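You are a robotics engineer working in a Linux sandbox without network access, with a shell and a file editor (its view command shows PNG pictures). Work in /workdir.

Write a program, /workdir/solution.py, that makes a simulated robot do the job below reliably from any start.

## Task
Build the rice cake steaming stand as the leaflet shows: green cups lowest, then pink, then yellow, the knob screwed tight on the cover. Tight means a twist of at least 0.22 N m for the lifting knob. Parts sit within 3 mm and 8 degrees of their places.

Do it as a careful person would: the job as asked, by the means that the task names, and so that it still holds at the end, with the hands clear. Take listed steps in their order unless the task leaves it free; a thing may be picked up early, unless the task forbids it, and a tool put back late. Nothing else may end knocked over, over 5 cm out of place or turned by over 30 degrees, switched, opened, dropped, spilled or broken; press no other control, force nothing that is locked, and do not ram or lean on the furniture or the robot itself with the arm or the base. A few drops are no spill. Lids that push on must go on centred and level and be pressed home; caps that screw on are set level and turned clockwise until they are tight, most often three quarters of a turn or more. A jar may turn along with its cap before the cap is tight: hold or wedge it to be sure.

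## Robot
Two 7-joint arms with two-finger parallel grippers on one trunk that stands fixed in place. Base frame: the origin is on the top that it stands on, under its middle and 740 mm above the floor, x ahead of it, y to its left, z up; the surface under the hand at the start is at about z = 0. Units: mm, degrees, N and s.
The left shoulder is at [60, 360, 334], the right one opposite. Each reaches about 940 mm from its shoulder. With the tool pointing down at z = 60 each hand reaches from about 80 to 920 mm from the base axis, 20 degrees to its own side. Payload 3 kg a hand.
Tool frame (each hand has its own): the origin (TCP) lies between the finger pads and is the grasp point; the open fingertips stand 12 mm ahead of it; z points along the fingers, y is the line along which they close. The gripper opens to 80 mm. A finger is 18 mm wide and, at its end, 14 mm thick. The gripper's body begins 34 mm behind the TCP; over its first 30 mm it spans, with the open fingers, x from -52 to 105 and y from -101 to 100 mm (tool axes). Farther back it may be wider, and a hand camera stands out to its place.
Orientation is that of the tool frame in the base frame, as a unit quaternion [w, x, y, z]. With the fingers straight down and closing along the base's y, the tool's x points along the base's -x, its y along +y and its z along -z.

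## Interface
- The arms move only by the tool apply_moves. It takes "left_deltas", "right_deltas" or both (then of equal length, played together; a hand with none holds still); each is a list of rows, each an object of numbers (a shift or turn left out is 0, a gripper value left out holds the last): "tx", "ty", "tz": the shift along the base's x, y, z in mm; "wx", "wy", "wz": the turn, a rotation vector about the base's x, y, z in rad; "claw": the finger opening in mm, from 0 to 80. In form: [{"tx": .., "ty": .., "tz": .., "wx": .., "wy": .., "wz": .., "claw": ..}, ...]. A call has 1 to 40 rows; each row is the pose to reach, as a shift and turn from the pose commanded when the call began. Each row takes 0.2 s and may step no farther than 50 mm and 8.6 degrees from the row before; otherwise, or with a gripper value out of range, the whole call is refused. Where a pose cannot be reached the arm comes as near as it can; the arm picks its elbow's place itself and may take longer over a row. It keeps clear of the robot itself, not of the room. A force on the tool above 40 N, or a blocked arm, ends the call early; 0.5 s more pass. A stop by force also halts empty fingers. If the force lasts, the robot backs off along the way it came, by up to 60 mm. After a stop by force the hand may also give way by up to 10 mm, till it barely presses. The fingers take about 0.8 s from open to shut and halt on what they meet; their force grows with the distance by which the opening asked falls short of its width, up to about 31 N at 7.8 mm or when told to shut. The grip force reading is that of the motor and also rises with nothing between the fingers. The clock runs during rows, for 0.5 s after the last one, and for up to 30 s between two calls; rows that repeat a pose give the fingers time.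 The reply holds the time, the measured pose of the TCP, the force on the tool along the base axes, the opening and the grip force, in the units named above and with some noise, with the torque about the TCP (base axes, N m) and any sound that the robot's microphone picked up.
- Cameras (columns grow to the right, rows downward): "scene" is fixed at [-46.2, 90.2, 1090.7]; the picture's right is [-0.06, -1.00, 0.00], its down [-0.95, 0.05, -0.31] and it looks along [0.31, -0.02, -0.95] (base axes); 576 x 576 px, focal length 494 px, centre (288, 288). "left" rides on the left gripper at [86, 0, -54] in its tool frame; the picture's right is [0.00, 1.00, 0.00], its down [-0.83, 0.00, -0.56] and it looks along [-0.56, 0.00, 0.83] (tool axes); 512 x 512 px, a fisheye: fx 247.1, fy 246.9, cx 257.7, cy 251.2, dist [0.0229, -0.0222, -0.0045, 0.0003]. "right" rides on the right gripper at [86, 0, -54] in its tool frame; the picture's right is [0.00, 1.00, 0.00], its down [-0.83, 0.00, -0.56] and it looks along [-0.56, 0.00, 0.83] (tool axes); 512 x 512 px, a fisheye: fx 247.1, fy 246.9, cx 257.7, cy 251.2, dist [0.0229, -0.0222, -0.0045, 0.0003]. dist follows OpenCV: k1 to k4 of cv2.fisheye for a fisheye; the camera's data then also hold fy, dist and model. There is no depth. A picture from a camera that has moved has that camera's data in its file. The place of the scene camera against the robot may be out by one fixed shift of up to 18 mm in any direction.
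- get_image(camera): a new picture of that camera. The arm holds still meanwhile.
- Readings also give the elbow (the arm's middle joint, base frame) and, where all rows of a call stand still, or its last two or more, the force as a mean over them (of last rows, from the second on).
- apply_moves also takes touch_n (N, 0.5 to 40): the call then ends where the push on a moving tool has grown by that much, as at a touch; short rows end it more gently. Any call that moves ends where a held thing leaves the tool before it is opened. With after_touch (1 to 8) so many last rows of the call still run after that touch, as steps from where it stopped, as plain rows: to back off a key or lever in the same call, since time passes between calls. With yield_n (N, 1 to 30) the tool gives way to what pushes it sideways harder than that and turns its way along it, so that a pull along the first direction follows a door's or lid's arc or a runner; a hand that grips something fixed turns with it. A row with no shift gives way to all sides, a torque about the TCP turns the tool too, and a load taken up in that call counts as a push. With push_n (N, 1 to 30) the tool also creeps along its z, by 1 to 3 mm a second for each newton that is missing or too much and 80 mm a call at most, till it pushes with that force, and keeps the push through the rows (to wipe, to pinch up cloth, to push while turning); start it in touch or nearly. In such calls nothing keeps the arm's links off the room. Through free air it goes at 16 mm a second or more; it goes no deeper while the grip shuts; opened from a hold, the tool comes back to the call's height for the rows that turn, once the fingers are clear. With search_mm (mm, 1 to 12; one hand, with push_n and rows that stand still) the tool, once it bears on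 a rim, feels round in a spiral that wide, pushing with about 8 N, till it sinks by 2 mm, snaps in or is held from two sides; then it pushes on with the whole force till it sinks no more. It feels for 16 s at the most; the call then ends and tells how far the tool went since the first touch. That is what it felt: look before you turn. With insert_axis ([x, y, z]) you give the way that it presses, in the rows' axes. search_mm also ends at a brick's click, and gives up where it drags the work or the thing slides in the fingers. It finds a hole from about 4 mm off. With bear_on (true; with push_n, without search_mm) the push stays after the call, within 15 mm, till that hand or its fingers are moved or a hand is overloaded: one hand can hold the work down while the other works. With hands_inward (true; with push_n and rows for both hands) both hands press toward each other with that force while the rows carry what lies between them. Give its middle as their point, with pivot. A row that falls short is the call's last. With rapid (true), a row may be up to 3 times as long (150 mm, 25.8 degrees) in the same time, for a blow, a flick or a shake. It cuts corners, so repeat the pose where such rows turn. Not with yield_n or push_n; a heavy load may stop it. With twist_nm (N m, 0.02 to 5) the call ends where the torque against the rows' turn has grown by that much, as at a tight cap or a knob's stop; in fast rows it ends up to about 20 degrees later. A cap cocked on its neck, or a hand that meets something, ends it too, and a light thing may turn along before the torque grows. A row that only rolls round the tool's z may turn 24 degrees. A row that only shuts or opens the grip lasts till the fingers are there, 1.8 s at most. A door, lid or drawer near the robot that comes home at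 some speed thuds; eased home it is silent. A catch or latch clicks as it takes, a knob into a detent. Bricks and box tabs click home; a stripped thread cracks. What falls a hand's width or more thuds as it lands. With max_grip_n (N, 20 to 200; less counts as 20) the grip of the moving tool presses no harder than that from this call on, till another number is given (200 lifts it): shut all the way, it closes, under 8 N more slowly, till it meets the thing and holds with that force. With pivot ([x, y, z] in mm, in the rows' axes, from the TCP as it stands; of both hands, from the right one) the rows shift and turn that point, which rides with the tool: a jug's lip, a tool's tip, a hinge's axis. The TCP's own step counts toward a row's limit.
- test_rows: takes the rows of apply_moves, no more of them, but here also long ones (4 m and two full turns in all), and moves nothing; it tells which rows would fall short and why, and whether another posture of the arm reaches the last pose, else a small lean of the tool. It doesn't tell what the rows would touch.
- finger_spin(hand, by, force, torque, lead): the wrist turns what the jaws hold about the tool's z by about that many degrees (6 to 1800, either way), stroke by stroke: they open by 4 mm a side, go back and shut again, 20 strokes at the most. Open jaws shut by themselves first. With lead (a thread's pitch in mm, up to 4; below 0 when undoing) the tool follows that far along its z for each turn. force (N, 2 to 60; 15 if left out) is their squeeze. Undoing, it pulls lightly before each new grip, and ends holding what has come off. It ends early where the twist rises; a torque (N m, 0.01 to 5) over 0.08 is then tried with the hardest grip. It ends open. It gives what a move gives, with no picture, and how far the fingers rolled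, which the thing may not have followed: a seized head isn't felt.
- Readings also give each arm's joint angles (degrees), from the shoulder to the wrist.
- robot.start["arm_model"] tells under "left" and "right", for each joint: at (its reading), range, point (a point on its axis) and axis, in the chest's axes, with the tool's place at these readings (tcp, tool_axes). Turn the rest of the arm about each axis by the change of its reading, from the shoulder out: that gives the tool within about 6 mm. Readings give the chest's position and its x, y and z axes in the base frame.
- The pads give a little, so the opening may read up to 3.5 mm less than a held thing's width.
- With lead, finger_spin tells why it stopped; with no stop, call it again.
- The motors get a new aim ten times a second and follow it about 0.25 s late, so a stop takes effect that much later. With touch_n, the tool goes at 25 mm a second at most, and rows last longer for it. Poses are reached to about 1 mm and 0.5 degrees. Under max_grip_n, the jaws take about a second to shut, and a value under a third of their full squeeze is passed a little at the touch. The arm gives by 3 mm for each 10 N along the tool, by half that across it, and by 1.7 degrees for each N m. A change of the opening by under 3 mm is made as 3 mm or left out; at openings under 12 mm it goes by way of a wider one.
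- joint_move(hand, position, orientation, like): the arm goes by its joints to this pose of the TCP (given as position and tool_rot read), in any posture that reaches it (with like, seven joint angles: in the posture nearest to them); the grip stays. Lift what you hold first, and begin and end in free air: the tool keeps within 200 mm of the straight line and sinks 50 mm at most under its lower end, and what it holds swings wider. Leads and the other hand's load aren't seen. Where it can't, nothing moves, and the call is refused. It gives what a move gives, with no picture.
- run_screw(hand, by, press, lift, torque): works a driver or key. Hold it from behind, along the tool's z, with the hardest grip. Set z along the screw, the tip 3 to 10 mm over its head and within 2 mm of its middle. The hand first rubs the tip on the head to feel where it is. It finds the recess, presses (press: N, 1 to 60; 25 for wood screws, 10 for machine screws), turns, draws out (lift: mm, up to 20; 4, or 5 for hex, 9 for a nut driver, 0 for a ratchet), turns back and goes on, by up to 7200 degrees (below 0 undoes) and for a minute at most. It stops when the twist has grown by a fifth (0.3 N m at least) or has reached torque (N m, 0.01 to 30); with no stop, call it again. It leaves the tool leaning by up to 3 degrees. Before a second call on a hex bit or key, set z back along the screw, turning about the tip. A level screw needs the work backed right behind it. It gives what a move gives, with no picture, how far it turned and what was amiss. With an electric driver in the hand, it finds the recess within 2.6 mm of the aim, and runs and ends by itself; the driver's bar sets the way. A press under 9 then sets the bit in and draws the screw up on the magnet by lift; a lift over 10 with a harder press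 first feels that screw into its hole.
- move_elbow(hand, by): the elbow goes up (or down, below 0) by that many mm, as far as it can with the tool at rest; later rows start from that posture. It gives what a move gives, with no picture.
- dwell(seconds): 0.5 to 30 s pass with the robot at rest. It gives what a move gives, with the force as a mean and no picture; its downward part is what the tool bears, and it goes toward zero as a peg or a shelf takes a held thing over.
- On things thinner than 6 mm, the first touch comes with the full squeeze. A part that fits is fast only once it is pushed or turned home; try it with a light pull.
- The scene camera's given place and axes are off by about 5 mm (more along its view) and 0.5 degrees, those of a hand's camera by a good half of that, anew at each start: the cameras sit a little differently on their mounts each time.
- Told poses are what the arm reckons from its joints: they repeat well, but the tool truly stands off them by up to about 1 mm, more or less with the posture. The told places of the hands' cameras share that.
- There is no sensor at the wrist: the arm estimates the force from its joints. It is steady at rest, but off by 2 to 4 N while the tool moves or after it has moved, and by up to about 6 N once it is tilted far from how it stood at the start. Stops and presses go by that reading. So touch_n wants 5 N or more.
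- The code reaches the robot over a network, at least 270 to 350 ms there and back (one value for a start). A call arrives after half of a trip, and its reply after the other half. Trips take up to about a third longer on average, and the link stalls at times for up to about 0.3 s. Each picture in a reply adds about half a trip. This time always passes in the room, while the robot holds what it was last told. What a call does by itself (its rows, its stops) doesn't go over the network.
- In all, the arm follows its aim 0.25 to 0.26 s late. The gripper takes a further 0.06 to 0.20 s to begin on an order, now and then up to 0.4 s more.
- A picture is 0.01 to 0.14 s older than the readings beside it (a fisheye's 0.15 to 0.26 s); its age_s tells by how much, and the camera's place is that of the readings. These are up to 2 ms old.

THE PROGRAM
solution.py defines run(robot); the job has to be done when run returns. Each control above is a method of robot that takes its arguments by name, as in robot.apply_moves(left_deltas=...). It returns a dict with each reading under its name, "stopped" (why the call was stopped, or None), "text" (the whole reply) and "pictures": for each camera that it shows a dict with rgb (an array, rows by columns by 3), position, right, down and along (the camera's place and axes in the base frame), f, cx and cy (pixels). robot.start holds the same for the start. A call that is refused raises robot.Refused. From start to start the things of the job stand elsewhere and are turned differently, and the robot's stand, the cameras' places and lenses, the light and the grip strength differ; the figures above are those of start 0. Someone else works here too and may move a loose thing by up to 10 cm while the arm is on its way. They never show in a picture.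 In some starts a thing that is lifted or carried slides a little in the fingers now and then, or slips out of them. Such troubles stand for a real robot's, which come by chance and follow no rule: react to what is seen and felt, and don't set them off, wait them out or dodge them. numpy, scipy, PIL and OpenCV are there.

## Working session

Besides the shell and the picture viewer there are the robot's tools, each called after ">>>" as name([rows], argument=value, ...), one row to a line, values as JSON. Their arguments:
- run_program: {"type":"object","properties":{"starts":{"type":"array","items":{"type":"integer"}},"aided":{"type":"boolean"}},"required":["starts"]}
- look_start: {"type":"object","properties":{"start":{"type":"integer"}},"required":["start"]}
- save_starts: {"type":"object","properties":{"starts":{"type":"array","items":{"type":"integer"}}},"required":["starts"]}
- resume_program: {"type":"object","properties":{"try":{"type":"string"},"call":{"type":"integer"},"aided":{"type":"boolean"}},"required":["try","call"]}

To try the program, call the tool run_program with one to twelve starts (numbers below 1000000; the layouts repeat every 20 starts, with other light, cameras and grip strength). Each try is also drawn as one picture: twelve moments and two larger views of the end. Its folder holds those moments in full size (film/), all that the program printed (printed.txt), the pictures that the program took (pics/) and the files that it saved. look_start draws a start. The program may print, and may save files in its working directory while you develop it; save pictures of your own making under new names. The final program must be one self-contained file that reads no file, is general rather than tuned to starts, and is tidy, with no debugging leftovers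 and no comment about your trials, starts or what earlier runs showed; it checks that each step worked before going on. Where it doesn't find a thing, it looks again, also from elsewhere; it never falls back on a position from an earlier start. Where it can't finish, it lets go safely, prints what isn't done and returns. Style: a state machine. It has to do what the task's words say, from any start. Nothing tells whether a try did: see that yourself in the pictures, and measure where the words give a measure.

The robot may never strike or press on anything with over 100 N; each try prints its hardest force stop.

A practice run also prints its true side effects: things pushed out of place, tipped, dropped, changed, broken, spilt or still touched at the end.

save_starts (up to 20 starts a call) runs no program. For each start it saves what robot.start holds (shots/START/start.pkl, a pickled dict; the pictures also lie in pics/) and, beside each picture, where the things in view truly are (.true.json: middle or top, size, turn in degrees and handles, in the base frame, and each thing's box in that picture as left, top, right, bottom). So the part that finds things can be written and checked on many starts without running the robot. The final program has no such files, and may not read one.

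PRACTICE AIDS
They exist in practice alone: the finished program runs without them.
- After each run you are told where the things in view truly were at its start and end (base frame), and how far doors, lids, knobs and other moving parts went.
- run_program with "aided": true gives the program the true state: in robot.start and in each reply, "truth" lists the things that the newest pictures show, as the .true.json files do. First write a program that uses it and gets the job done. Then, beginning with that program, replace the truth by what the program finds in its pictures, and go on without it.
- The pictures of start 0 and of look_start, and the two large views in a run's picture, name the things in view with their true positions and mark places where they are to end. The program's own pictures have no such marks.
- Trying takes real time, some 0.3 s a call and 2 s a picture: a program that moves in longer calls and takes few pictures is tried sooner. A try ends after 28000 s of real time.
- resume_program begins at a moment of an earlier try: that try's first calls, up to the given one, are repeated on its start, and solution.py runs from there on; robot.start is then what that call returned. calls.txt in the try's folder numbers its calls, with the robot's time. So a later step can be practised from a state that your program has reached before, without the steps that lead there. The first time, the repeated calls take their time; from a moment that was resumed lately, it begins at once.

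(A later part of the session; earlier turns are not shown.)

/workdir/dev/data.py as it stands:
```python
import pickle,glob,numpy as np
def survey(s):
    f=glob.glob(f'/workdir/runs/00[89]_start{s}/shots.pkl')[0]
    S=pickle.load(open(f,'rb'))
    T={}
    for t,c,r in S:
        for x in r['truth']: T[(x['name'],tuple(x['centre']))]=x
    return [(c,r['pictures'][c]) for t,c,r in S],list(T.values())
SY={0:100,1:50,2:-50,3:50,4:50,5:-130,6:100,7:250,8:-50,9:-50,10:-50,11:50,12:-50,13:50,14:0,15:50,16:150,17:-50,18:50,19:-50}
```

```bash
cd /workdir/dev; cat src/50_hand.py src/55_grasps.py
```

```text
# ---------------------------------------------------------------- driving a hand

class Setback(Exception):
    """A step did not go as planned."""


class Refusal(Setback):
    """The robot would not make a move."""


class Hand:
    """One arm with its gripper and camera."""

    def __init__(self, robot, name, readings):
        self.robot, self.name, self.readings = robot, name, readings
        self.camera = Camera()
        self.load = None        # the part that it holds, with its pose in the tool's axes
        self.home = None        # the posture in which it waits
        self.posture = self.joints      # the one that it was last sent to
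        self.shunned = []       # postures that the arm would not work in

    def reading(self, name):
        return np.array(self.readings[f'{self.name}_{name}'], float)

    @property
    def tool(self):
        return Pose(self.reading('position'), Rotation.from_quat(np.roll(self.reading('tool_rot'), -1)).as_matrix())

    @property
    def joints(self):
        return self.reading('joint angles')

    @property
    def gap(self):
        return float(self.reading('finger_gap'))

    @property
    def carried(self):
        """What it holds, as it is in the room."""
        return replace(self.load, pose=self.tool @ self.load.pose)

    def call(self, control, **arguments):
        try:
            reply = getattr(self.robot, control)(**arguments)
        except self.robot.Refused as refusal:
            raise Refusal(f'{control} was refused: {refusal}') from refusal
        self.readings.update(reply)
        if 'left the tool' in (reply['stopped'] or ''):
            raise Setback(f'something slipped out of the {self.name} hand')
        return reply

    def play(self, rows, **options):
        return self.call('apply_moves', **{f'{self.name}_deltas': rows}, **options)['stopped']

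    def grip(self, opening, **options):
        self.play([{'claw': float(opening)}], **options)

    def follow(self, poses, **options):
        """Moves the tool through a row of poses; tells whether a touch stopped it."""
        tool = self.tool
        rows = [np.r_[pose.p - tool.p, np.radians(turn_of(pose.R @ tool.R.T))].tolist() for pose in poses]
        return bool(self.play([dict(zip(('tx', 'ty', 'tz', 'wx', 'wy', 'wz'), row)) for row in rows], **options))

    def slide(self, target, step=35.0, **options):
        """Moves the tool along a straight line; tells whether a touch stopped it."""
        tool = self.tool
        shift, spin = target.p - tool.p, turn_of(target.R @ tool.R.T)
        count = int(np.clip(np.ceil(max(norm(shift) / step, norm(spin) / 7)), 1, 40))
        return self.follow([Pose(tool.p + share * shift, turn(share * spin) @ tool.R)
                            for share in np.arange(1, count + 1) / count], **options)

    def arrived(self, target):
        if norm(self.tool.p - target.p) > 4 or norm(turn_of(target.R @ self.tool.R.T)) > 3:
            self.shunned.append(self.posture)
            raise Setback(f'the {self.name} hand fell short')

    def go(self, target, step=35.0):
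        """A straight move that has to arrive."""
        if self.slide(target, step):
            raise Setback(f'the {self.name} hand met something on its way')
        self.arrived(target)

    def travel(self, route):
        """Goes through a row of postures, in steps that leave the arm no choice of way."""
        self.posture = route[-1]
        for start, goal in zip([self.joints, *route], route):
            count = int(np.ceil(np.abs(goal - start).max() / (45 if self.load else 70)))
            for joints in np.linspace(start, goal, count + 1)[1:]:
                self.assume(joints)

    def assume(self, joints):
        """Goes to a posture near by: by the joints or, where that is refused, by the tool's way there."""
        goal = Pose(*forward(self.name, joints)[:2])
        try:
            stopped = self.call('joint_move', hand=self.name, position=goal.p.tolist(), like=joints.tolist(),
                                orientation=np.roll(Rotation.from_matrix(goal.R).as_quat(), 1).tolist())['stopped']
        except Refusal:
            stopped = self.follow(map(Pose, *forward(self.name, np.linspace(self.joints, joints, 29)[1:])[:2]))
        if stopped:
            raise Setback(f'the {self.name} arm was stopped on its way')
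        self.arrived(goal)

    def look(self):
        picture = self.robot.get_image(camera=self.name)['pictures'][self.name]
        return View(picture, self.camera, self.tool, self.gap)


# ---------------------------------------------------------------- planning

HEADROOM = 68                   # loads are carried this high, above all that lies about


@dataclass(eq=False)
class Reach:
    """A way to a piece of work: the arm goes to the first pose by its joints, and on from there
    in straight lines."""
    path: list
    cost: float = 0.0
    aim: object = None          # what it is for: a hold on a part, or a place for one
    joints: np.ndarray = None


def discomfort(hand, joints):
    elbow = forward(hand.name, joints)[2]
    cost = 3 * np.maximum(0, 22 - slack(joints)) + 0.25 * np.maximum(0, 640 - elbow[:, 2])
    cost += 0.4 * np.maximum(0, np.abs(joints[:, [2, 4]]) - 35).sum(1) + np.maximum(0, np.abs(joints[:, 4]) - 90)
    return cost + sum(300 * (np.abs(joints - bad).max(1) < 20) for bad in hand.shunned)


def best_posture(hand, obstacles, path):
    """The posture to begin a path in, and its cost."""
    chain = [inverse(hand.name, path[0])]
    cost = 0.08 * np.abs(chain[0] - hand.joints).sum(1)
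    for pose in path[1:]:
        postures = inverse(hand.name, pose)
        if not len(postures) or not len(cost):
            return None, np.inf
        apart = (np.abs(chain[-1][:, None] - postures) * [0.4, 1, 0.4, 1, 1, 1, 1]).max(-1)
        chain.append(postures[apart.argmin(1)])
        cost = cost + np.where(apart.min(1) < 45, np.maximum(0, apart.min(1) - 20), np.inf)
    cost = cost + np.max([discomfort(hand, postures) for postures in chain], axis=0)
    few = np.argsort(cost)[:60:4]
    if not len(few):
        return None, np.inf
    gaps = obstacles.for_arm(hand.name, np.array([chain[0][few], chain[-1][few]])).min(0)
    cost = np.where(gaps > 0, cost[few] + 2 * np.maximum(0, 25 - gaps), np.inf)
    return chain[0][few[cost.argmin()]], cost.min()


def clearance(obstacles, path):
    """How near the gripper comes to things on the last leg of a path, or its load before that."""
    work, above = path[-1], path[max(len(path) - 2, 0)]
    gap = min(obstacles.for_tool(work, False), 4 * obstacles.over_bench(work))
    if gap > 0:
        gap = min(gap, obstacles.for_tool(path[0]))
    if gap > 0 and above is not work:
        gap = min(gap, *(obstacles.for_tool(work + (above.p - work.p) * share, False) for share in (0.3, 0.6)))
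    return gap


def best_reach(hand, obstacles, options, least=2.5, ample=14.0):
    """The cheapest of some reaches that is clear of things and within the arm's range."""
    def awkward(option):
        tool = option.path[-1]
        natural = bearing(tool.p - SHOULDER[hand.name])
        return 0.08 * abs(wrap(bearing(-tool.R[:, 0]) - natural))

    best, postures_tried = Reach([], np.inf), 0
    for option in sorted(options, key=lambda option: option.cost + awkward(option)):
        cost = option.cost + awkward(option)
        if cost >= best.cost or (best.path and postures_tried > 30):
            break
        gap = clearance(obstacles, option.path)
        cost += 100 * max(0, 1 - gap / ample) ** 2
        if gap >= least and cost < best.cost:
            joints, strain = best_posture(hand, obstacles, option.path)
            postures_tried += 1
            if cost + strain < best.cost:
                best = replace(option, cost=cost + strain, joints=joints)
    return best if best.path else None


def find_route(hand, obstacles, goal, dice):
    """A row of postures that leads clear of everything from where the arm is to a goal. Trees of
    postures grow from both ends till they meet."""
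    start = hand.joints
    ends = [Pose(*forward(hand.name, joints)[:2]) for joints in (start, goal)]
    end_gaps = [(tool.p, obstacles.for_tool(tool), obstacles.for_arm(hand.name, joints), obstacles.lowest(tool))
                for tool, joints in zip(ends, (start, goal))]
    steepest = max(-0.8 if hand.load else -0.45, *(tool.axis[2] + 0.1 for tool in ends))

    def advance(a, b):
        """The share of the direct way between two postures that is clear."""
        p, R = forward(hand.name, np.linspace(a, b, 9))[:2]
        length = norm(np.diff(p, axis=0)).sum() + 100 * norm(np.diff(R, axis=0).reshape(8, 9)).sum()
        joints = np.linspace(a, b, 2 + int(length / 18))
        p, R = forward(hand.name, joints)[:2]
        wanted = np.array([22.0, 15.0, HEADROOM + obstacles.room.doubt])
        for at, *gaps in end_gaps:
            wanted = np.minimum(wanted, np.array(gaps) - 2 + 0.12 * norm(p - at)[:, None])
        for index, (tool, (gap, arm_gap, low)) in enumerate(zip(map(Pose, p, R), wanted)):
            if index and (tool.axis[2] > steepest or obstacles.lowest(tool) < low or obstacles.for_tool(tool) < gap
                          or obstacles.for_arm(hand.name, joints[index]) < arm_gap):
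                return (index - 1) / (len(joints) - 1)
        return 1

    def wander(joints):
        """A posture near by, mostly with the tool higher and more upright."""
        p, R = forward(hand.name, joints)[:2]
        size = dice.uniform(0.2, 1)
        p = np.minimum(p + size * dice.normal([0, 0, 80], 70), [1e3, 1e3, 440])
        R = about_z(size * dice.normal(0, 30)) @ turn(dice.uniform(0, size) * turn_of(swing(R[:, 2], -UP))) @ R
        postures = inverse(hand.name, Pose(p, R))
        costs = norm(postures - joints) + dice.uniform(0, 1.5) * discomfort(hand, postures)
        return postures[costs.argmin()] if len(postures) else joints

    def shortened(way):
        route = []
        while len(way) > 1:
            index = next((index for index in range(len(way) - 1, 1, -1) if advance(way[0], way[index]) == 1), 1)
            route, way = route + [way[index]], way[index:]
        return route

    if advance(start, goal) == 1:
        return [goal]
    trees, routes = ([[start]], [[goal]]), []       # each branch is the row of postures from the root
    for attempt in range(1200):
        side = attempt % 2
        branch = trees[side][int(len(trees[side]) * dice.random())]
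        joints = wander(branch[-1])
        if advance(branch[-1], joints) == 1:
            branch = [*branch, joints]
            other = min(trees[1 - side], key=lambda other: norm(other[-1] - joints) * dice.uniform(1, 1.3))
            share = advance(joints, other[-1])
            trees[side].append(branch)
            if share == 1:
                routes.append(shortened((branch + other[::-1])[::-1 if side else 1]))
            elif share > 0.25:
                trees[side].append([*branch, joints + 0.8 * share * (other[-1] - joints)])
        if len(routes) > 2 or (routes and attempt > 40):
            return min(routes, key=lambda route: (norm(np.diff([start, *route], axis=0)) + 25).sum())
    hand.shunned.append(goal)
    raise Setback(f'the {hand.name} arm finds no clear way')


def viewpoints(point, distance, headings, leans, cost=lambda heading, lean: 0):
    """Reaches from which the camera has a point in the middle of its picture."""
    for heading, lean in itertools.product(headings, leans):
        R = tool_axes(heading, lean)
        yield Reach([Pose(point - R @ (CAMERA_AT + distance * CAMERA_LOOKS), R)], cost(heading, lean))


# ---------------------------------------------------------------- holds and places

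HOLD_HEIGHT = {'cup': 27.5, 'tier': 36.0, 'cover': 18.0, 'knob': 21.0}     # of the TCP on a part
HOLD_WIDTH = {'cup': 43.0, 'tier': 21.6, 'cover': 21.6, 'knob': 32.2}
OPENING = {'cup': 56.0, 'tier': 44.0, 'cover': 44.0, 'knob': 48.0}
SLANT = {'tier': 14, 'cover': 14, 'knob': 6}     # how far askew in the fingers they may go on
RESTING_TILTS = {0: 14, 54: 14, 90: 22, 180: 30}     # each with the error from which a part settles there
PALM = 32.0                     # how far behind the TCP the rod's tip may come


def over(tool, part):
    """The pose straight above a tool's, in which the part that it holds clears the others."""
    return tool + max(45, HEADROOM + 6 - part.underside()) * UP


def working_holds(part):
    """Holds in which a part can go onto the stand. Cups are held aslant, so that the gripper
    leans away from the rod."""
    leans = {22: 0, 26: 25, 30: 50} if part.kind == 'cup' else {0: 0}
    rises = (0, 3) if part.kind == 'cup' and part.underside() < 7 else (0,)
    for lean, rise, heading in itertools.product(leans, rises, range(0, 360, 10)):
        hold = Pose((HOLD_HEIGHT[part.kind] + rise) * UP, tool_axes(heading, lean))
        tool = part.pose @ hold
        if tool.axis[2] < -0.55 and abs(tool.R[2, 1]) < 0.25:
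            yield Reach([over(tool, part), tool], leans[lean] + 10 * rise + 150 * abs(tool.R[2, 1]), hold)


def settling(load):
    """The leans of the tool at which a load can be set down, each with the tilt at which it will
    come to rest and a cost."""
    leans = np.arange(-50, 33, 2.0)
    tilts = np.degrees(np.arccos(np.clip((tool_axes(0, leans) @ load.pose.axis)[:, 2], -1, 1)))
    for goal, leeway in RESTING_TILTS.items():
        miss = np.abs(tilts - goal)
        if miss.min() < leeway and (goal == 0 or load.kind not in PLATES):
            yield leans[miss.argmin()], goal, 2 * goal + 4 * miss.min() + 0.5 * abs(leans[miss.argmin()])


def shifting_holds(part):
    """Any holds with the fingers closing level, to put a part down better."""
    askew = 15 < part.pose.tilt < 165
    headings = bearing(part.pose.axis) + np.array([0, 180]) if askew else range(0, 360, 20)
    leans = range(-20, 21, 10) if part.kind in PLATES else range(-50, 33, 4 if askew else 8)
    height = HOLD_HEIGHT[part.kind] if part.kind in PLATES else np.mean(SOLIDS[part.kind][1][1:])
    for heading, lean, rise in itertools.product(headings, leans, (0,) if part.kind in PLATES else (3, 9)):
        tool = Pose(part.pose.place(height * UP) + rise * UP, tool_axes(heading, lean))
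        costs = [cost + 400 * (tilt > max(0, part.pose.tilt - 20))
                 for _, tilt, cost in settling(replace(part, pose=tool.inverse() @ part.pose))]
        if costs:
            yield Reach([over(tool, part), tool], min(costs) + 0.5 * abs(lean) + 6 * rise, part.pose.inverse() @ tool)


def free_places(load, room, parts):
    """Places on the board where a load can be put down and is easy to take up again."""
    spots = np.mgrid[270:490:35, -350:351:35].reshape(2, -1).T + [0, room.board[1]]
    spots = spots[(np.abs(spots - room.board) < BOARD_HALF - WIDTH[load.kind] - 25).all(1)]
    gaps = np.min([norm(spots - x.middle[:2]) - WIDTH[x.kind] for x in parts], axis=0) - WIDTH[load.kind]
    costs = np.maximum(0, 90 - gaps) + 0.1 * np.abs(spots[:, 1] - room.board[1]) + 0.2 * np.abs(spots[:, 0] - 420)
    costs += sum(0.5 * np.maximum(0, 340 - norm(spots - shoulder[:2])) for shoulder in SHOULDER.values())
    few = [index for index in np.argsort(costs) if gaps[index] > 20][:12]
    for index, (lean, _, cost), heading in itertools.product(few, settling(load), range(0, 360, 30)):
        part = replace(load, pose=Pose(np.zeros(3), tool_axes(heading, lean)) @ load.pose)
        part.pose += np.r_[spots[index] - part.middle[:2], BOARD_TOP - part.underside()]
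        tool = part.pose @ load.pose.inverse()
        yield Reach([over(tool, part), tool], cost + costs[index], part.pose)


def next_places(stack, kind):
    """Where the next part of a kind can go on the stand; of the seats, the most cramped comes first."""
    base = stack[0]
    plates = [part for part in stack if part.kind in PLATES]
    if kind == 'cup':
        seats = [level(*plates[-1].pose.place(seat + (PLATE - CUP_FOOT) * UP)) for seat in SEATS]
        seats.sort(key=lambda seat: min(norm(seat.p - shoulder) for shoulder in SHOULDER.values()))
        return [seat for seat in seats if all(norm(part.pose.p - seat.p) > 15 for part in stack)]
    height = COLLAR + sum(HEIGHT[plate.kind] for plate in plates)
    return [level(*base.pose.place(height * UP), base.pose.yaw)]


def placings(load, stack):
    """Reaches that take a load to its place on the stand."""
    base, back = stack[0], load.pose.inverse()
    tip = base.pose.p[2] + HEIGHT['base']
    fingers = back.place(corners(FINGER))[..., 2].min()
    if fingers < CUP_FOOT - 2 if load.kind == 'cup' else load.pose.tilt < 180 - SLANT[load.kind]:
        return
    for rank, place in enumerate(next_places(stack, load.kind)):
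        ahead = bearing(-(place @ back).R[:, 0])
        if load.kind == 'cup':
            inward = bearing(base.pose.p - place.p)
            turns = {inward + off - ahead: 1.5 * abs(off) + 300 * rank for off in range(-64, 65, 8)}
        else:
            turns = dict.fromkeys(range(0, 360, 90 if load.kind in PLATES else 30), 0)
        for angle, cost in turns.items():
            aim = place @ level(0, 0, 0, angle)
            tool = aim @ back
            if load.kind == 'cup':
                path = [tool + 45 * UP, tool]
            else:
                above = tool + (tip + 16 - aim.p[2]) * UP
                path = [above, tool + max(0, tip - PALM - tool.p[2]) * UP]
                if load.kind in PLATES:     # first with the camera over the rod, which the plate would hide
                    path.insert(0, above + -96 * tool.R[:, 0] * [1, 1, 0])
            yield Reach(path, cost, aim)
```

```bash
cd /workdir/dev; head -330 src/60_job.py
```

```text
# ---------------------------------------------------------------- the job

PATIENCE = 9                    # setbacks that are put up with for one part
EASY = 120                      # a plan that costs more is compared with others
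DETOUR = 170                    # the cost of putting a part down on the way
LOOSELY = (16, 10, 6, 3.5, 2.5, 1.5, 1.5)       # reaches, in pixels, to follow a part that has moved
CALIBRATION = (                 # looks at the base: from which side, lean, distance and aim from its foot
    (-85, 5, 280, (0, 90, 60)), (-40, -30, 270, (0, -70, 60)), (0, 10, 340, (110, 0, 60)),
    (40, -15, 260, (0, 70, 60)), (85, 5, 280, (0, -90, 60)))


class Job:
    """The state machine: each state is a method that gives the next one."""

    def __init__(self, robot):
        readings = dict(robot.start)
        self.hands = {name: Hand(robot, name, readings) for name in SIDE}
        self.room = Room((374, 50), robot.start['pictures']['scene']['position'], doubt=200)
        self.stack, self.loose = [], []         # the parts on the stand, and the others
        self.hand = self.hands['left']          # the hand at work
        self.part = self.reach = None
        self.calibrated = False
        self.setbacks = 0
        self.dice = np.random.default_rng(0)

    def run(self, state):
        while state:
            try:
                state = state()
            except Setback as setback:
                print(f'Setback: {setback}.')
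                self.setbacks += 1
                state = self.recover
            if self.setbacks > PATIENCE:
                return self.give_up()

    # ------------------------------------------------------------ moving about

    @property
    def parts(self):
        return self.stack + self.loose

    @property
    def due(self):
        return LEAFLET[len(self.stack)]

    def other(self, hand):
        return self.hands['left' if hand.name == 'right' else 'right']

    def nearest_hands(self, point):
        return sorted(self.hands.values(), key=lambda hand: norm(point - SHOULDER[hand.name]))

    def obstacles(self, hand, parts, gap, load=None, now=False):
        """What is in a hand's way, with the other arm where it waits, or where it is now."""
        other = self.other(hand)
        joints = other.joints if now or other.home is None else other.home
        return Obstacles(self.room, parts, other.name, joints, gap, load)

    def travel(self, hand, joints):
        self.hand = hand
        obstacles = self.obstacles(hand, self.parts, hand.gap, hand.load, now=True)
        hand.travel(find_route(hand, obstacles, joints, self.dice))

    def park(self, hand):
        if hand.home is None:
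            options = [Reach([Pose(SHOULDER[hand.name] + about_z(way) @ [380, 0, 30], tool_axes(way))], -abs(way))
                       for way in SIDE[hand.name] * np.arange(-15, 76, 15)]
            reach = best_reach(hand, self.obstacles(hand, [], 80), options, 25, 50)
            if not reach:
                raise Setback(f'the {hand.name} arm has no place to wait')
            hand.home = reach.joints
        if norm(hand.tool.p - forward(hand.name, hand.home)[0]) > 20:
            self.travel(hand, hand.home)

    def begin(self, hand, reach):
        """Takes a hand to the first pose of a reach, with the other arm out of the way."""
        self.park(self.other(hand))
        self.travel(hand, reach.joints)

    def view_of(self, hands, point, distance, heading, lean):
        """Takes a picture of a point, about from the given distance and side."""
        def cost(other_heading, other_lean):
            return abs(other_heading - heading) + 2 * abs(other_lean - lean)

        for hand, farther in [(hand, farther) for farther in (1, 1.3, 1.7) for hand in hands]:
            options = viewpoints(point, distance * farther, heading + np.arange(-180, 180, 15),
                                 lean + np.array([0, -12, 12, 24]), cost)
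            reach = best_reach(hand, self.obstacles(hand, self.parts, hand.gap), options, 15, 30)
            if reach:
                self.begin(hand, reach)
                return hand.look()
        raise Setback('no place was found to look from')

    def placing_obstacles(self, hand, load, taken=None):
        """A load is made to fit what it goes on, which therefore is no obstacle."""
        parts = [part for part in self.loose if part is not taken]
        parts += [part for part in self.stack if load.kind == 'cup' and part.kind != 'tier']
        return self.obstacles(hand, parts, OPENING[load.kind], load)

    # ------------------------------------------------------------ keeping track

    def sight_load(self, hand, view):
        """Measures how the load sits in the fingers."""
        part = hand.carried
        fit([part], [view], (), (5, 1, 5, 1, 8, 8), LOOSELY, held=True)
        if part.kind == 'cover':
            bore_yaw(part, [view], ())
            fit([part], [view], (), (1, 1, 1, 1, 1, 4), (1.5, 1.5), held=True)
        if mark(part, [view], ()) < 0.3:
            raise Setback(f'the {part.name} is not seen in the fingers')
        hand.load.pose = view.tool.inverse() @ part.pose

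    def sight_stand(self, views, others):
        """Follows the stand by its top plate and what is on it."""
        top = max(index for index, part in enumerate(self.stack) if part.kind in FLAT)
        lead, before = self.stack[top], self.stack[top].pose
        fit(self.stack[top:], views, others, (6, 6, 1, 0.3, 0.3, 6), LOOSELY[1:])
        if mark(lead, views, others) < 0.25:
            raise Setback('the stand is not where it was')
        for part in self.stack[:top]:
            part.pose += (lead.pose.p - before.p) * [1, 1, 0]

    def sight_rod(self, view, others):
        base = self.stack[0]
        fit([base], [view], others, (1.5, 1.5, 0.5, 0.05, 0.05, 3), (2.5, 2.5, 1.5, 1.5))

    def find_placed(self, views, places):
        """Counts the next part as done if the views show it in one of the places."""
        kind, colour = self.due
        for place in places:
            part = Part(kind, place, colour, True)
            fit([part], views, self.parts, (2, 2, 5, 4, 4, 5), LOOSELY[2:])
            off = place.local(part.pose.p)
            if mark(part, views, self.parts) > 0.45 and norm(off[:2]) < 3.5 and abs(off[2]) < 4 and part.pose.tilt < 7:
                part.pose = level(*part.pose.p[:2], place.p[2], part.pose.yaw)
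                self.stack.append(part)
                self.setbacks = 0
                print(f'The {part.name} is in place.')
                return True
        return False

    # ------------------------------------------------------------ states: getting to know the scene

    def clear(self):
        """Takes the hands up and back from wherever they start."""
        hands = sorted(self.hands.values(), key=lambda hand: -SIDE[hand.name] * hand.tool.p[1])
        for hand in hands:
            x, y, z = hand.tool.p
            hand.slide(Pose(np.array([min(x, 460), y + 40 * SIDE[hand.name], max(z, 340)]), hand.tool.R))
        for hand in hands[::-1] if self.setbacks % 2 else hands:
            self.park(hand)
        return self.orient

    def orient(self):
        """Finds the board, which tells where the furniture is, and the stand's base on it."""
        views = []
        for hand in self.hands.values():
            y = SIDE[hand.name] * 110 + self.dice.uniform(-30, 30) * min(self.setbacks, 3)
            views.append(self.view_of([hand], np.array([526, y, BOARD_TOP]), 420, 0, -10))
            hand.camera.balance(views[-1])
        board = find_board(views)
        if board is None:
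            raise Setback('the board is not in sight')
        room = Room(board, self.room.tripod)
        self.stack = discover(views, room, [], LEAFLET[:1])
        if not self.stack:
            raise Setback('the base is not in sight')
        self.room = room
        for hand in self.hands.values():
            hand.home = None
        return self.calibrate

    def calibrate(self):
        """Learns how each camera sits on its mount from a round of looks at the base."""
        base = self.stack[0]
        for hand in (self.hand, self.other(self.hand)):
            facing = bearing(base.pose.p - SHOULDER[hand.name]) * 0.5
            views = [self.view_of([hand], base.pose.p + about_z(facing + side) @ aim, distance, facing + side, lean)
                     for side, lean, distance, aim in CALIBRATION]
            base.pose = level(*base.pose.p[:2], BOARD_TOP, base.pose.yaw)
            fit([base], views, (), (10, 10, 0.5, 0.1, 0.1, 0.1), LOOSELY, camera=hand.camera)
            bore_yaw(base, views, ())
            fit([base], views, (), (3, 3, 0.5, 0.1, 0.1, 5), (2.5, 1.5, 1.5), camera=hand.camera)
            if mark(base, views, ()) < 0.6:
                self.stack, hand.camera.mount = [], Camera().mount
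                raise Setback('the base is not where it was')
        self.calibrated = True
        return self.survey

    def survey(self):
        """Looks over the whole bench; from other places each time that this has to be repeated."""
        views, stray = [], min(self.setbacks, 4) / 4
        for offset in SIDE[self.hand.name] * np.array([430, 150, -150, -430]):
            point = np.r_[self.room.board + [152, offset] + stray * self.dice.uniform(-90, 50, 2), BOARD_TOP]
            hands = [self.hands['left' if offset > 0 else 'right']]
            views.append(self.view_of(hands, point, 420, stray * self.dice.uniform(-50, 50), -10))
        self.loose = []
        self.sight_stand(best_views(views, self.stack[0].middle, 2), self.stack)
        if len(self.stack) > 1 or self.setbacks:
            kind = self.due[0]
            if kind != 'knob':
                self.find_placed(best_views(views, self.stack[-1].middle, 2), next_places(self.stack, kind))
        self.loose = discover(views, self.room, self.stack, LEAFLET[len(self.stack):])
        return self.choose

    # ------------------------------------------------------------ states: one part

    def choose(self):
        """Settles which part is taken next, with which hand and in which hold. Where no part of the
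        sort that is due can be reached, a neighbour is taken out of the way."""
        sort = self.due
        parts = [part for part in self.loose if part.sort == sort]
        if not parts:
            raise Setback(f'no {" ".join(sort[::-1]).strip()} is in sight')
        parts.sort(key=lambda part: (not part.checked or part.pose.tilt > 15, norm(part.pose.p - self.stack[0].pose.p)))
        neighbours = [part for part in self.loose if part.sort != sort and apart(part, parts[0]) < 110]
        plans = []
        for part in parts + sorted(neighbours, key=partial(apart, parts[0])):
            if any(part in neighbours or reach.cost < EASY for *_, reach in plans):
                break
            if not part.checked:
                self.part = part
                return self.inspect
            for hand in self.nearest_hands(part.middle):
                plans += [(cost, part, hand, reach) for cost, reach in self.plans(hand, part)]
                if plans and plans[-1][0] < EASY:
                    break
        if not plans:
            raise Setback(f'no {parts[0].name} can be reached')
        _, self.part, self.hand, self.reach = min(plans, key=lambda plan: plan[0])
        return self.approach

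    def plans(self, hand, part):
        """Ways to take a part, with their costs: to go onto the stand or, where that is hard, aside first."""
        obstacles = self.obstacles(hand, [other for other in self.parts if other is not part], OPENING[part.kind])
        reach, onward = part.sort == self.due and best_reach(hand, obstacles, working_holds(part)), None
        if reach:
            load = replace(part, pose=reach.aim.inverse())
            onward = best_reach(hand, self.placing_obstacles(hand, load, part), placings(load, self.stack))
        if onward:
            yield reach.cost + onward.cost, reach
        if not onward or reach.cost > DETOUR:
            reach = best_reach(hand, obstacles, shifting_holds(part))
            if reach:
                reach.cost += DETOUR
                yield reach.cost + (onward.cost if onward else 1000), reach

    def inspect(self):
        """Looks closely from two sides to tell which way a part lies."""
        part, hands = self.part, self.nearest_hands(self.part.middle)
        others = [other for other in self.parts if other is not part]
        facing = bearing(part.middle - SHOULDER[hands[0].name])
        views = [self.view_of(hands, part.middle, 170, facing + side, -8) for side in (-55, 55)]
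        floors = floors_at(part.middle, self.room, others, 20)
        found, sureness = identify(*part.sort, part.middle, views, others, floors, sure=1)
        if sureness < 0.45:
            raise Setback(f'the {part.name} is not where it was')
        part.pose, part.checked = levelled(found, floors).pose, True
        return self.choose

    def approach(self):
        """Goes above the part and makes sure that it and its neighbours are still there."""
        hand, part = self.hand, self.part
        self.park(self.other(hand))
        hand.grip(OPENING[part.kind])
        self.travel(hand, self.reach.joints)
        view = hand.look()
        others = [other for other in self.parts if other is not part]
        tipping = 0.1 if part.pose.tilt < 0.5 else 2
        fit([part], [view], others, (6, 6, 1.5 * tipping, tipping, tipping, 5), LOOSELY)
        if mark(part, [view], others) < 0.4:
            raise Setback(f'the {part.name} is not where it was')
        for other in self.loose:
            if other is not part and norm(other.middle - part.middle) < 200 and missing(other, view, self.parts):
                raise Setback(f'the {other.name} is not where it was')
        tool = part.pose @ self.reach.aim
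        if norm(tool.p - self.reach.path[-1].p) > 6:
            return self.choose
        self.reach.path[-1] = tool
        return self.grasp

    def grasp(self):
        hand, part = self.hand, self.part
        above, tool = self.reach.path
        if hand.slide(tool, 8, touch_n=9) and hand.tool.p[2] > tool.p[2] + 3:
            raise Setback(f'the fingers met something above the {part.name}')
        hand.arrived(tool)
        hand.grip(0, max_grip_n=20 if part.kind == 'cup' else 200)
        if abs(hand.gap - HOLD_WIDTH[part.kind]) > 3:
            raise Setback(f'the fingers missed the {part.name}')
        pose = hand.tool.inverse() @ part.pose
        pose = Pose(pose.p, swing(pose.axis, unit(pose.axis * [1, 0, 1])) @ pose.R)
        hand.load = replace(part, pose=Pose(pose.p * [1, 0, 1], pose.R))
        self.loose.remove(part)
        hand.go(above)
        return self.carry

    def carry(self):
        """Brings the load to the stand and measures both in one picture."""
        hand, load = self.hand, self.hand.load
        obstacles = self.placing_obstacles(hand, load)
        planned = load.sort == self.due and best_reach(hand, obstacles, placings(load, self.stack))
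        if not planned:
            return self.put_aside
        self.begin(hand, planned)
        view = hand.look()
        self.sight_load(hand, view)
        others = [*self.parts, hand.carried]
        self.sight_stand([view], others)
        if load.kind in PLATES:
            self.sight_rod(view, others)
        self.reach = min(placings(load, self.stack), default=None, key=lambda reach: (
            norm(reach.path[0].p - hand.tool.p) + norm(turn_of(reach.path[0].R @ hand.tool.R.T))))
        if (not self.reach or norm(self.reach.path[0].p - hand.tool.p) > 12
                or norm(turn_of(self.reach.path[0].R @ hand.tool.R.T)) > 15
                or clearance(self.placing_obstacles(hand, load), self.reach.path) < 1.5):
            self.setbacks += 0.25
            return self.carry
        return {'cup': self.seat, 'knob': self.screw}.get(load.kind, self.thread)

    def seat(self):
        """Lowers a cup into its seat."""
        hand, work = self.hand, self.reach.path[-1]
        hand.go(work + 22 * UP)
        if hand.slide(work + 4 * UP, 4, touch_n=8):
            raise Setback('the cup did not go into its seat')
        hand.slide(work + 0.5 * UP, 2, touch_n=6)
        return self.release

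    def thread(self):
```

```bash
cd /workdir/dev; tail -n +331 src/60_job.py; cat harness.py
```

```text
        """Lowers a plate over the rod, as far as the gripper's palm lets it."""
        hand = self.hand
        above, work = self.reach.path[-2:]
        hand.go(above)
        hand.go(above + -12 * UP)
        hand.slide(above + -36 * UP, 2.5, touch_n=7)
        if hand.tool.p[2] < above.p[2] - 33:
            hand.slide(work, 5, touch_n=12)
        if hand.tool.p[2] > work.p[2] + 3:
            raise Setback(f'the {hand.load.name} did not go over the rod')
        return self.release

    def release(self):
        hand = self.hand
        hand.grip(OPENING[hand.load.kind])
        hand.load = None
        hand.go(self.reach.path[-2])
        if not self.find_placed([hand.look()], [self.reach.aim]):
            raise Setback('the part does not sit in its place')
        return self.choose

    def put_aside(self):
        """Puts the load down on the board, as nearly upright as can be, to take it anew."""
        hand, load = self.hand, self.hand.load
        obstacles = self.obstacles(hand, self.parts, OPENING[load.kind], load)
        reach = best_reach(hand, obstacles, free_places(load, self.room, self.parts))
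        if not reach:
            raise Setback(f'there is no place to put the {load.name} down')
        self.begin(hand, reach)
        self.sight_load(hand, hand.look())
        hand.slide(hand.tool + (BOARD_TOP - hand.carried.underside()) * UP, 5, touch_n=6)
        hand.grip(OPENING[load.kind])
        self.loose.append(replace(hand.carried, checked=False))
        hand.load = None
        hand.go(reach.path[0])
        self.setbacks += 0.5
        return self.choose

    # ------------------------------------------------------------ states: the end

    def screw(self):
        return None

    def recover(self):
        """Gets the hand clear after a setback, and picks the job up from what is known."""
        hand = self.hand
        if hand.load and abs(hand.gap - HOLD_WIDTH[hand.load.kind]) > 3:
            hand.load = None
        if not hand.load and hand.gap < 50:
            hand.grip(hand.gap + 14)
        self.rise(hand)
        if hand.load:
            return self.carry
        if not self.stack:
            return self.clear
        return self.survey if self.calibrated else self.calibrate

    def rise(self, hand):
        lowest = self.obstacles(hand, [], hand.gap, hand.load).lowest(hand.tool)
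        goal = HEADROOM + 6
        if self.stack and norm((hand.tool.p - self.stack[0].pose.p)[:2]) < 30:
            goal = BOARD_TOP + HEIGHT['base'] + 16
        elif self.stack and norm((hand.tool.p - self.stack[0].pose.p)[:2]) < 70:
            goal = max(goal, self.stack[-1].pose.p[2] + 55)
        if lowest < goal:
            hand.slide(hand.tool + (goal - lowest) * UP, 15)

    def give_up(self):
        print('Not done:', ', '.join(' '.join(sort[::-1]).strip() for sort in LEAFLET[len(self.stack):]))


def run(robot):
    job = Job(robot)
    job.run(job.clear)

# ======== dev harness ========
import pickle as _pk, time as _time, os as _os, glob as _glob, traceback as _tb
def _desc(p): return f'{p.name} {np.round(p.pose.p,1).tolist()} t{p.pose.tilt:.1f} y{wrap(p.pose.yaw,90):.1f}'
def _log(*a,**k):
    with open('log.txt','a') as f: _print(*a,file=f,**k)
class _Robot:
    def __init__(s,r): s.r=r; s.n=0; s.start=r.start; s.Refused=r.Refused; s.job=None; s.state=''
    def __getattr__(s,k):
        f=getattr(s.r,k)
        def g(**a):
            s.n+=1
            try: rep=f(**a)
            except s.r.Refused as e:
                _log(s.n,k,'REFUSED',e,{x:np.round(v,1).tolist() if isinstance(v,list) and not isinstance(v[0],dict) else '' for x,v in a.items()}); raise
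            if k=='get_image':
                _log(s.n,'look',a['camera'])
                with open('looks.pkl','ab') as o: _pk.dump((s.n,s.state,a['camera'],_pk.dumps(s.job),rep.get('truth')),o)
            elif 'clock' in rep:
                h=a.get('hand') or ('left' if 'left_deltas' in a else 'right')
                ex=[l[:150] for l in rep['text'].split('\n') if l.strip() and not l.startswith(('clock','left_','right_','chest','left joints','right joints','truth'))]
                last={x:round(v,2) for x,v in a[h+'_deltas'][-1].items() if abs(v)>.005 or x=='claw'} if h+'_deltas' in a else (np.round(a['like']).astype(int).tolist() if 'like' in a else a)
                _log(s.n,f"{rep['clock']:.0f}s",k[:5],h[0],last,'->',list(rep[h+'_position']),np.round(rep[h+'_joint angles']).astype(int).tolist(),'g',rep[h+'_finger_gap'],'F',list(rep[h+'_wrist_force']),'T',rep[h+'_wrist_torque'][2],*ex)
            return rep
        return g
Hand.__getstate__=lambda s:{k:({x:y for x,y in v.items() if x not in('pictures','arm_model','truth')} if k=='readings' else v) for k,v in s.__dict__.items() if k!='robot'}
_mark=mark
def _wrap(name):
    f=getattr(Job,name)
    def g(self):
        r=self.hands['left'].robot; r.state=name
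        _log(f'--- {name} @{r.n} step {len(self.stack)}')
        with open('states.pkl','ab') as o: _pk.dump((r.n,name,self.hands['left'].readings['clock'],_pk.dumps(self)),o)
        t=_time.process_time()
        try: return f(self)
        except Setback as e:
            _log('!!! setback',e); raise
        finally:
            dt=_time.process_time()-t
            if dt>1.5: _log(f'    cpu {dt:.1f}')
            if name=='calibrate': _log('   ',*[f'{np.round(h.camera.mount.p,1)} {np.round(turn_of(h.camera.mount.R),2)}' for h in self.hands.values()],_desc(self.stack[0]) if self.stack else '')
            if name=='survey': _log('   ',*map(_desc,self.parts),sep=' | ')
            if name in('inspect','approach'): _log('   ',_desc(self.part))
            if name=='carry' and self.hand.load: _log('    load',_desc(self.hand.load),'rod',_desc(self.stack[0]),'top',_desc([p for p in self.stack if p.kind in FLAT][-1]))
            if name=='release': _log('   ',_desc(self.stack[-1]))
    g.__name__=name; setattr(Job,name,g)
for _n in 'clear orient calibrate survey choose inspect approach grasp carry seat thread release put_aside screw tighten review finish recover give_up'.split():
    if hasattr(Job,_n): _wrap(_n)
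def _stream(f):
    with open(f,'rb') as o:
        while True:
            try: yield _pk.load(o)
            except EOFError: return
_print=print
def print(*a,**k):
    if k or not str(a[0]).startswith('The '): _print(*a,**k)
def _mark_logged(part,views,others):
    import sys
    m=_mark(part,views,others); c=sys._getframe(1).f_code.co_name
    if c not in('rated','sight_load','sight_stand'): _log(f'    mark[{c}] {m:.2f} {_desc(part)}')
    return m
mark=_mark_logged
def run(robot):
    import sys,types
    mod=types.ModuleType('sol'); mod.__dict__.update(globals()); sys.modules['sol']=mod
    for c in (Job,Hand,Camera,Pose,Part,Room,Reach): c.__module__='sol'
    r=_Robot(robot); t0=_time.time()
    if robot.start['clock']>0:
        src,name=open('/workdir/dev/resume.txt').read().split()[:2]
        n,_,_,blob=[x for x in _stream(f'/workdir/runs/{src}/states.pkl') if x[1]==name and abs(x[2]-robot.start['clock'])<3][-1]
        job=_pk.loads(blob); readings=dict(job.hands['left'].readings); readings.update(robot.start); r.n=n
        for h in job.hands.values(): h.robot=r; h.readings=readings
        state=getattr(job,name)
    else:
        job=Job(r); state=job.clear
    r.job=job
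    try: job.run(state)
    except Exception: _print(_tb.format_exc()[-1500:])
    _print(f'calls {r.n} clock {job.hand.readings["clock"]} real {_time.time()-t0:.0f} cpu {_time.process_time():.0f} step {len(job.stack)}')
```

```bash
cd /workdir/dev; cat t_rod.py; cat lk.py; cat tv.py; cat sb; cat lg; ls /workdir/runs; ls /workdir/runs/013_start2 | head -20
```

```text
from lk import *
def after(run,v):
    return [j for n,name,c,j in S[run] if n>=v.n][0]
S={}; ims=[]
for run,ns in (('013_start2',(263,270)),('013_start19',(55,385))):
    L=looks(run); S[run]=states(run)
    for v in L:
        if v.n in ns:
            j=after(run,v); base=j.stack[0]; h=j.hands[v.hand]; load=replace(h.load,pose=v.tool@h.load.pose)
            print(v.n,desc(base),np.round(base.pose.place(171*UP),1),desc(load),np.round(v.pose.p),[(x['name'],x['centre'],x['yaw'],x['tilt']) for x in v.truth if 'cup' not in x['name'] and abs(x['centre'][1]+50)<90])
            ims.append(draw(v,[base,load],[*j.parts,load],size=400,crop=False))
            c=v.project(base.pose.place(171*UP)); sz=50; sc=400/sz; lo=c-sz/2
            im=cv2.warpAffine(v.rgb.astype(np.uint8),np.array([[sc,0,-lo[0]*sc],[0,sc,-lo[1]*sc]]),(400,400),flags=cv2.INTER_CUBIC)
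            for p in trace(v,base,[*j.parts,load])[2]: cv2.circle(im,tuple(np.round((p-lo)*sc).astype(int)),2,(255,0,255),-1)
            ims.append(Image.fromarray(im))
hcat(ims,'/tmp/a.png',4)
from tv import *
import sol,glob,sys,os
def stream(f):
    with open(f,'rb') as o:
        while True:
            try: yield pickle.load(o)
            except EOFError: return
def rundir(r): return glob.glob(f'/workdir/runs/{r}')[0]
def looks(run):
    d=rundir(run); pics=sorted(f[:-4] for f in glob.glob(d+'/pics/*.png') if '/000_' not in f); out=[]
    for (n,state,cam,blob,truth),f in zip(stream(d+'/looks.pkl'),pics):
        job=pickle.loads(blob); h=job.hands[cam]; assert f.endswith(cam)
        v=View(js(f),h.camera,h.tool,h.gap); v.n,v.state,v.hand,v.job,v.truth,v.h=n,state,cam,job,truth,h; out.append(v)
    return out
def states(run): return [(n,name,clock,pickle.loads(b)) for n,name,clock,b in stream(rundir(run)+'/states.pkl')]
from sol import *
import pickle,json
from PIL import Image
from cam import hcat
from data import survey,SY
_u,_,_v=np.linalg.svd(np.array([[0,-.83,-.56],[1,0,0],[0,-.56,.83]])); RC=_u@_v
def mkview(pic,camera,gap=80):
    v=View(pic,camera,None,gap); R=v.told.R@RC.T; v.tool=Pose(v.told.p-R@CAMERA_AT,R); return v
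def js(f):
    d=json.load(open(f+'.json')); d['rgb']=np.array(Image.open(f+'.png').convert('RGB')); return d
def shots(run): return [r['pictures'][c] for t,c,r in pickle.load(open(f'/workdir/runs/{run}/shots.pkl','rb'))]
def draw(view,parts,others=(),size=500,crop=True,tint=None,gamma=1):
    U=[trace(view,p,others) for p in parts]
    u=np.concatenate([t[2] for t in U]+[np.zeros((0,2))]); e=np.concatenate([t[4] for t in U]+[np.zeros(0,bool)])
    if crop and len(u): lo=u.min(0)-10; sz=(u.max(0)-u.min(0)).max()+20
    else: lo=np.zeros(2); sz=512
    sc=size/sz
    src=(255*(view.rgb/255)**gamma).astype(np.uint8) if tint is None else np.repeat((view.tint(tint)*255).astype(np.uint8)[...,None],3,2)
    im=cv2.warpAffine(src,np.array([[sc,0,-lo[0]*sc],[0,sc,-lo[1]*sc]]),(size,size),flags=cv2.INTER_CUBIC)
    for a,b in zip(u,e): cv2.circle(im,tuple(np.round((a-lo)*sc).astype(int)),1,(255,0,255) if b else (0,120,255),-1)
    return Image.fromarray(im)
def desc(p): return f'{p.name} {np.round(p.pose.p,1)} tilt {p.pose.tilt:.1f} yaw {wrap(p.pose.yaw,90):.1f}'
#!/bin/bash
# sb run pattern before [max]
./lg $1 | grep -m${4:-1} -B$3 "setback.*$2" | sed -E "s/stopped in row ([0-9]+) \(\w+ hand\): the force on the tool changed.*/STOP\1/; s/'//g; s/ T -?[0-9.]+//" | cut -c1-${W:-190}; echo
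#!/bin/bash
# lg run from to
sed -E 's/np.float64\(([^)]*)\)/\1/g; s/, /,/g' /workdir/runs/$1/log.txt | sed -n "${2:-1},${3:-\$}p" | cut -c1-${W:-210}
002_start4
003_start0
004_start0
005_start0
006_start0
007_start0
008_start0
008_start1
008_start2
008_start3
008_start4
008_start5
008_start6
008_start7
008_start8
008_start9
009_start10
009_start11
009_start12
009_start13
009_start14
009_start15
009_start16
009_start17
009_start18
009_start19
010_start0
010_start19
010_start2
011_start0
011_start19
011_start2
012_start2
013_start14
013_start15
013_start19
013_start2
013_start3
calls.txt
film
film.png
log.txt
looks.pkl
pics
printed.txt
solution.py
states.pkl
```

```bash
cd /workdir/dev; W=230 ./sb 013_start3 "fell short" 7 3; echo; W=230 ./sb 013_start14 "fell short" 7 2
```

```text
98 203s apply l {tx: 165.01,ty: -40.67,tz: -94.44,wx: -0.34,wy: -0.27,wz: 0.02} -> [440.3,113.6,258.8] [84,-30,-62,158,-35,15,-37] g 43.4 F [-1.7,0.5,-0.9]
99 joint_move REFUSED it found no way there; nothing moved {hand: ,position: [453.3,150.4,172.0],like: [127.7,16.0,-88.3,149.9,118.5,11.4,-136.3],orientation: [0.3,0.5,0.8,-0.0]}
100 210s apply l {tx: 12.96,ty: 36.8,tz: -86.77,wx: -0.07,wy: -0.06,wz: 0.42} -> [453.0,151.0,171.7] [132,-4,-107,166,-4,-21,-37] g 43.4 F [-1.7,0.9,-1.6]
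101 joint_move REFUSED it found no way there; nothing moved {hand: ,position: [298.0,161.9,190.4],like: [113.4,-15.3,-64.9,147.7,152.8,-31.7,-157.0],orientation: [0.1,0.4,0.9,-0.0]}
102 217s apply l {tx: -154.95,ty: 10.9,tz: 18.73,wx: 0.11,wy: 0.45,wz: 0.27} -> [298.6,161.4,189.7] [164,70,-108,170,77,68,-57] g 43.4 F [1.0,2.5,-3.3]
103 joint_move REFUSED it found no way there; nothing moved {hand: ,position: [269.0,120.5,166.7],like: [133.4,-13.9,-71.1,151.1,139.3,-27.1,-132.5],orientation: [0.1,0.4,0.9,-0.0]}
104 223s apply l {tx: -29.58,ty: -40.91,tz: -22.99,wx: -0.02,wy: -0.05,wz: -0.04} -> [305.0,116.7,139.9] [164,61,-90,168,100,47,-62] g 43.4 F [-1.7,-0.9,-1.1] left hand out of reach,approached as far as the arm 
!!! setback the left hand fell short
--
    pink cup [339.8,19.0,71.2] t0.0 y16.9
--- choose @292 step 11
--- approach @292 step 11
293 574s apply r {claw: 44.0} -> [339.3,17.6,143.8] [7,9,42,143,28,33,-113] g 44.2 F [0.7,-0.5,-0.2]
294 576s joint r [15,17,35,126,-1,48,-129] -> [384.5,56.8,167.9] [14,17,36,126,-1,48,-129] g 44.2 F [1.0,0.6,0.1]
295 joint_move REFUSED it found no way there; nothing moved {hand: ,position: [278.4,385.1,110.0],like: [52.5,65.3,38.6,58.8,-38.0,67.0,-106.0],orientation: [0.0,1.0,0.1,-0.0]}
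296 583s apply r {tx: -106.08,ty: 328.28,tz: -57.9,wx: 0.02,wy: -0.2,wz: 0.26} -> [301.6,350.5,139.2] [35,69,62,69,-56,73,-102] g 44.2 F [-1.0,1.0,1.0] right hand out of reach,approached as far as the arm can: 
!!! setback the right hand fell short
--
--- choose @308 step 11
--- approach @308 step 11
309 612s joint l [-70,-31,-4,145,-2,67,2] -> [157.7,728.0,364.0] [-71,-31,-4,144,-2,67,2] g 56.2 F [-0.7,1.3,-0.2]
310 614s apply r {claw: 44.0} -> [158.4,-726.7,364.4] [-85,-32,9,144,5,67,-5] g 43.2 F [0.9,-1.3,0.7]
311 618s joint r [-16,3,22,109,-6,71,2] -> [621.5,-320.9,373.1] [-21,3,27,109,-6,71,2] g 43.2 F [-0.3,-0.3,0.2]
312 joint_move REFUSED it found no way there; nothing moved {hand: ,position: [278.3,385.2,110.0],like: [52.7,65.2,38.2,58.8,-37.7,66.9,-6.0],orientation: [-0.0,0.7,-0.7,-0.0]}
313 626s apply r {tx: -343.17,ty: 706.07,tz: -263.1,wx: 0.1,wy: 0.04,wz: 1.53} -> [325.6,364.3,133.4] [39,72,61,60,-59,76,1] g 43.2 F [1.6,0.7,0.6] right hand out of reach,approached as far as the arm can: row 2
!!! setback the right hand fell short


163 301s joint l [-35,-13,3,138,-3,63,-54] -> [420.8,594.3,294.4] [-33,-13,1,138,-4,63,-54] g 55.4 F [-0.2,-1.0,0.5]
164 303s joint l [-70,-31,-4,145,-2,67,2] -> [157.8,727.1,364.4] [-71,-31,-4,145,-2,67,2] g 55.4 F [0.0,-0.5,-0.2]
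165 304s apply r {claw: 44.0} -> [158.5,-727.1,363.8] [-94,-32,17,144,10,68,-8] g 43.7 F [0.6,-0.5,-1.2]
166 308s joint r [-35,2,26,108,-6,73,7] -> [611.1,-462.8,384.9] [-40,2,32,108,-7,74,8] g 43.7 F [-0.4,-0.7,-1.1]
167 310s joint r [24,37,36,71,-22,79,23] -> [539.0,173.5,336.4] [25,37,35,71,-22,80,23] g 43.7 F [-0.9,-1.5,-0.3]
168 joint_move REFUSED it found no way there; nothing moved {hand: ,position: [284.1,380.0,110.0],like: [50.4,65.2,40.6,60.4,-39.9,66.9,12.0],orientation: [0.0,-0.6,0.8,0.0]}
169 318s apply r {tx: -254.88,ty: 206.45,tz: -226.4,wx: 0.02,wy: 0.01,wz: 0.71} -> [318.7,366.0,135.6] [35,88,87,60,-87,89,22] g 43.7 F [-0.7,-1.0,-0.2] right hand out of reach,approached as far as the arm can:
!!! setback the right hand fell short
--
183 354s joint l [-70,-31,-4,145,-2,67,2] -> [158.7,726.0,364.4] [-71,-32,-4,145,-2,67,2] g 55.4 F [0.8,1.0,0.0]
184 355s apply r {claw: 44.0} -> [158.4,-727.0,364.1] [-94,-33,17,144,10,68,-9] g 43.7 F [0.4,-0.1,-0.2]
185 358s joint r [-68,-34,9,135,4,79,-44] -> [262.2,-673.6,439.7] [-69,-34,10,135,5,79,-44] g 43.7 F [-0.6,-0.7,-1.4]
186 360s joint r [-23,4,23,104,-12,77,-30] -> [628.8,-392.2,396.3] [-25,4,26,103,-12,77,-29] g 43.7 F [-1.0,-2.3,-0.3]
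187 362s joint r [23,43,37,72,-28,75,-15] -> [552.6,177.5,273.7] [25,42,34,72,-26,75,-16] g 43.7 F [0.5,0.3,-1.2]
188 joint_move REFUSED it found no way there; nothing moved {hand: ,position: [284.2,379.5,110.0],like: [47.5,67.8,47.1,60.1,-46.6,69.1,-16.0],orientation: [0.0,0.8,-0.6,0.0]}
189 369s apply r {tx: -268.35,ty: 202.0,tz: -163.7,wx: 0.04,wy: 0.04,wz: 0.53} -> [323.3,362.9,131.2] [38,74,64,60,-63,77,-11] g 43.7 F [-0.9,-0.2,-0.2] right hand out of reach,approached as far as the arm can: 
!!! setback the right hand fell short
```

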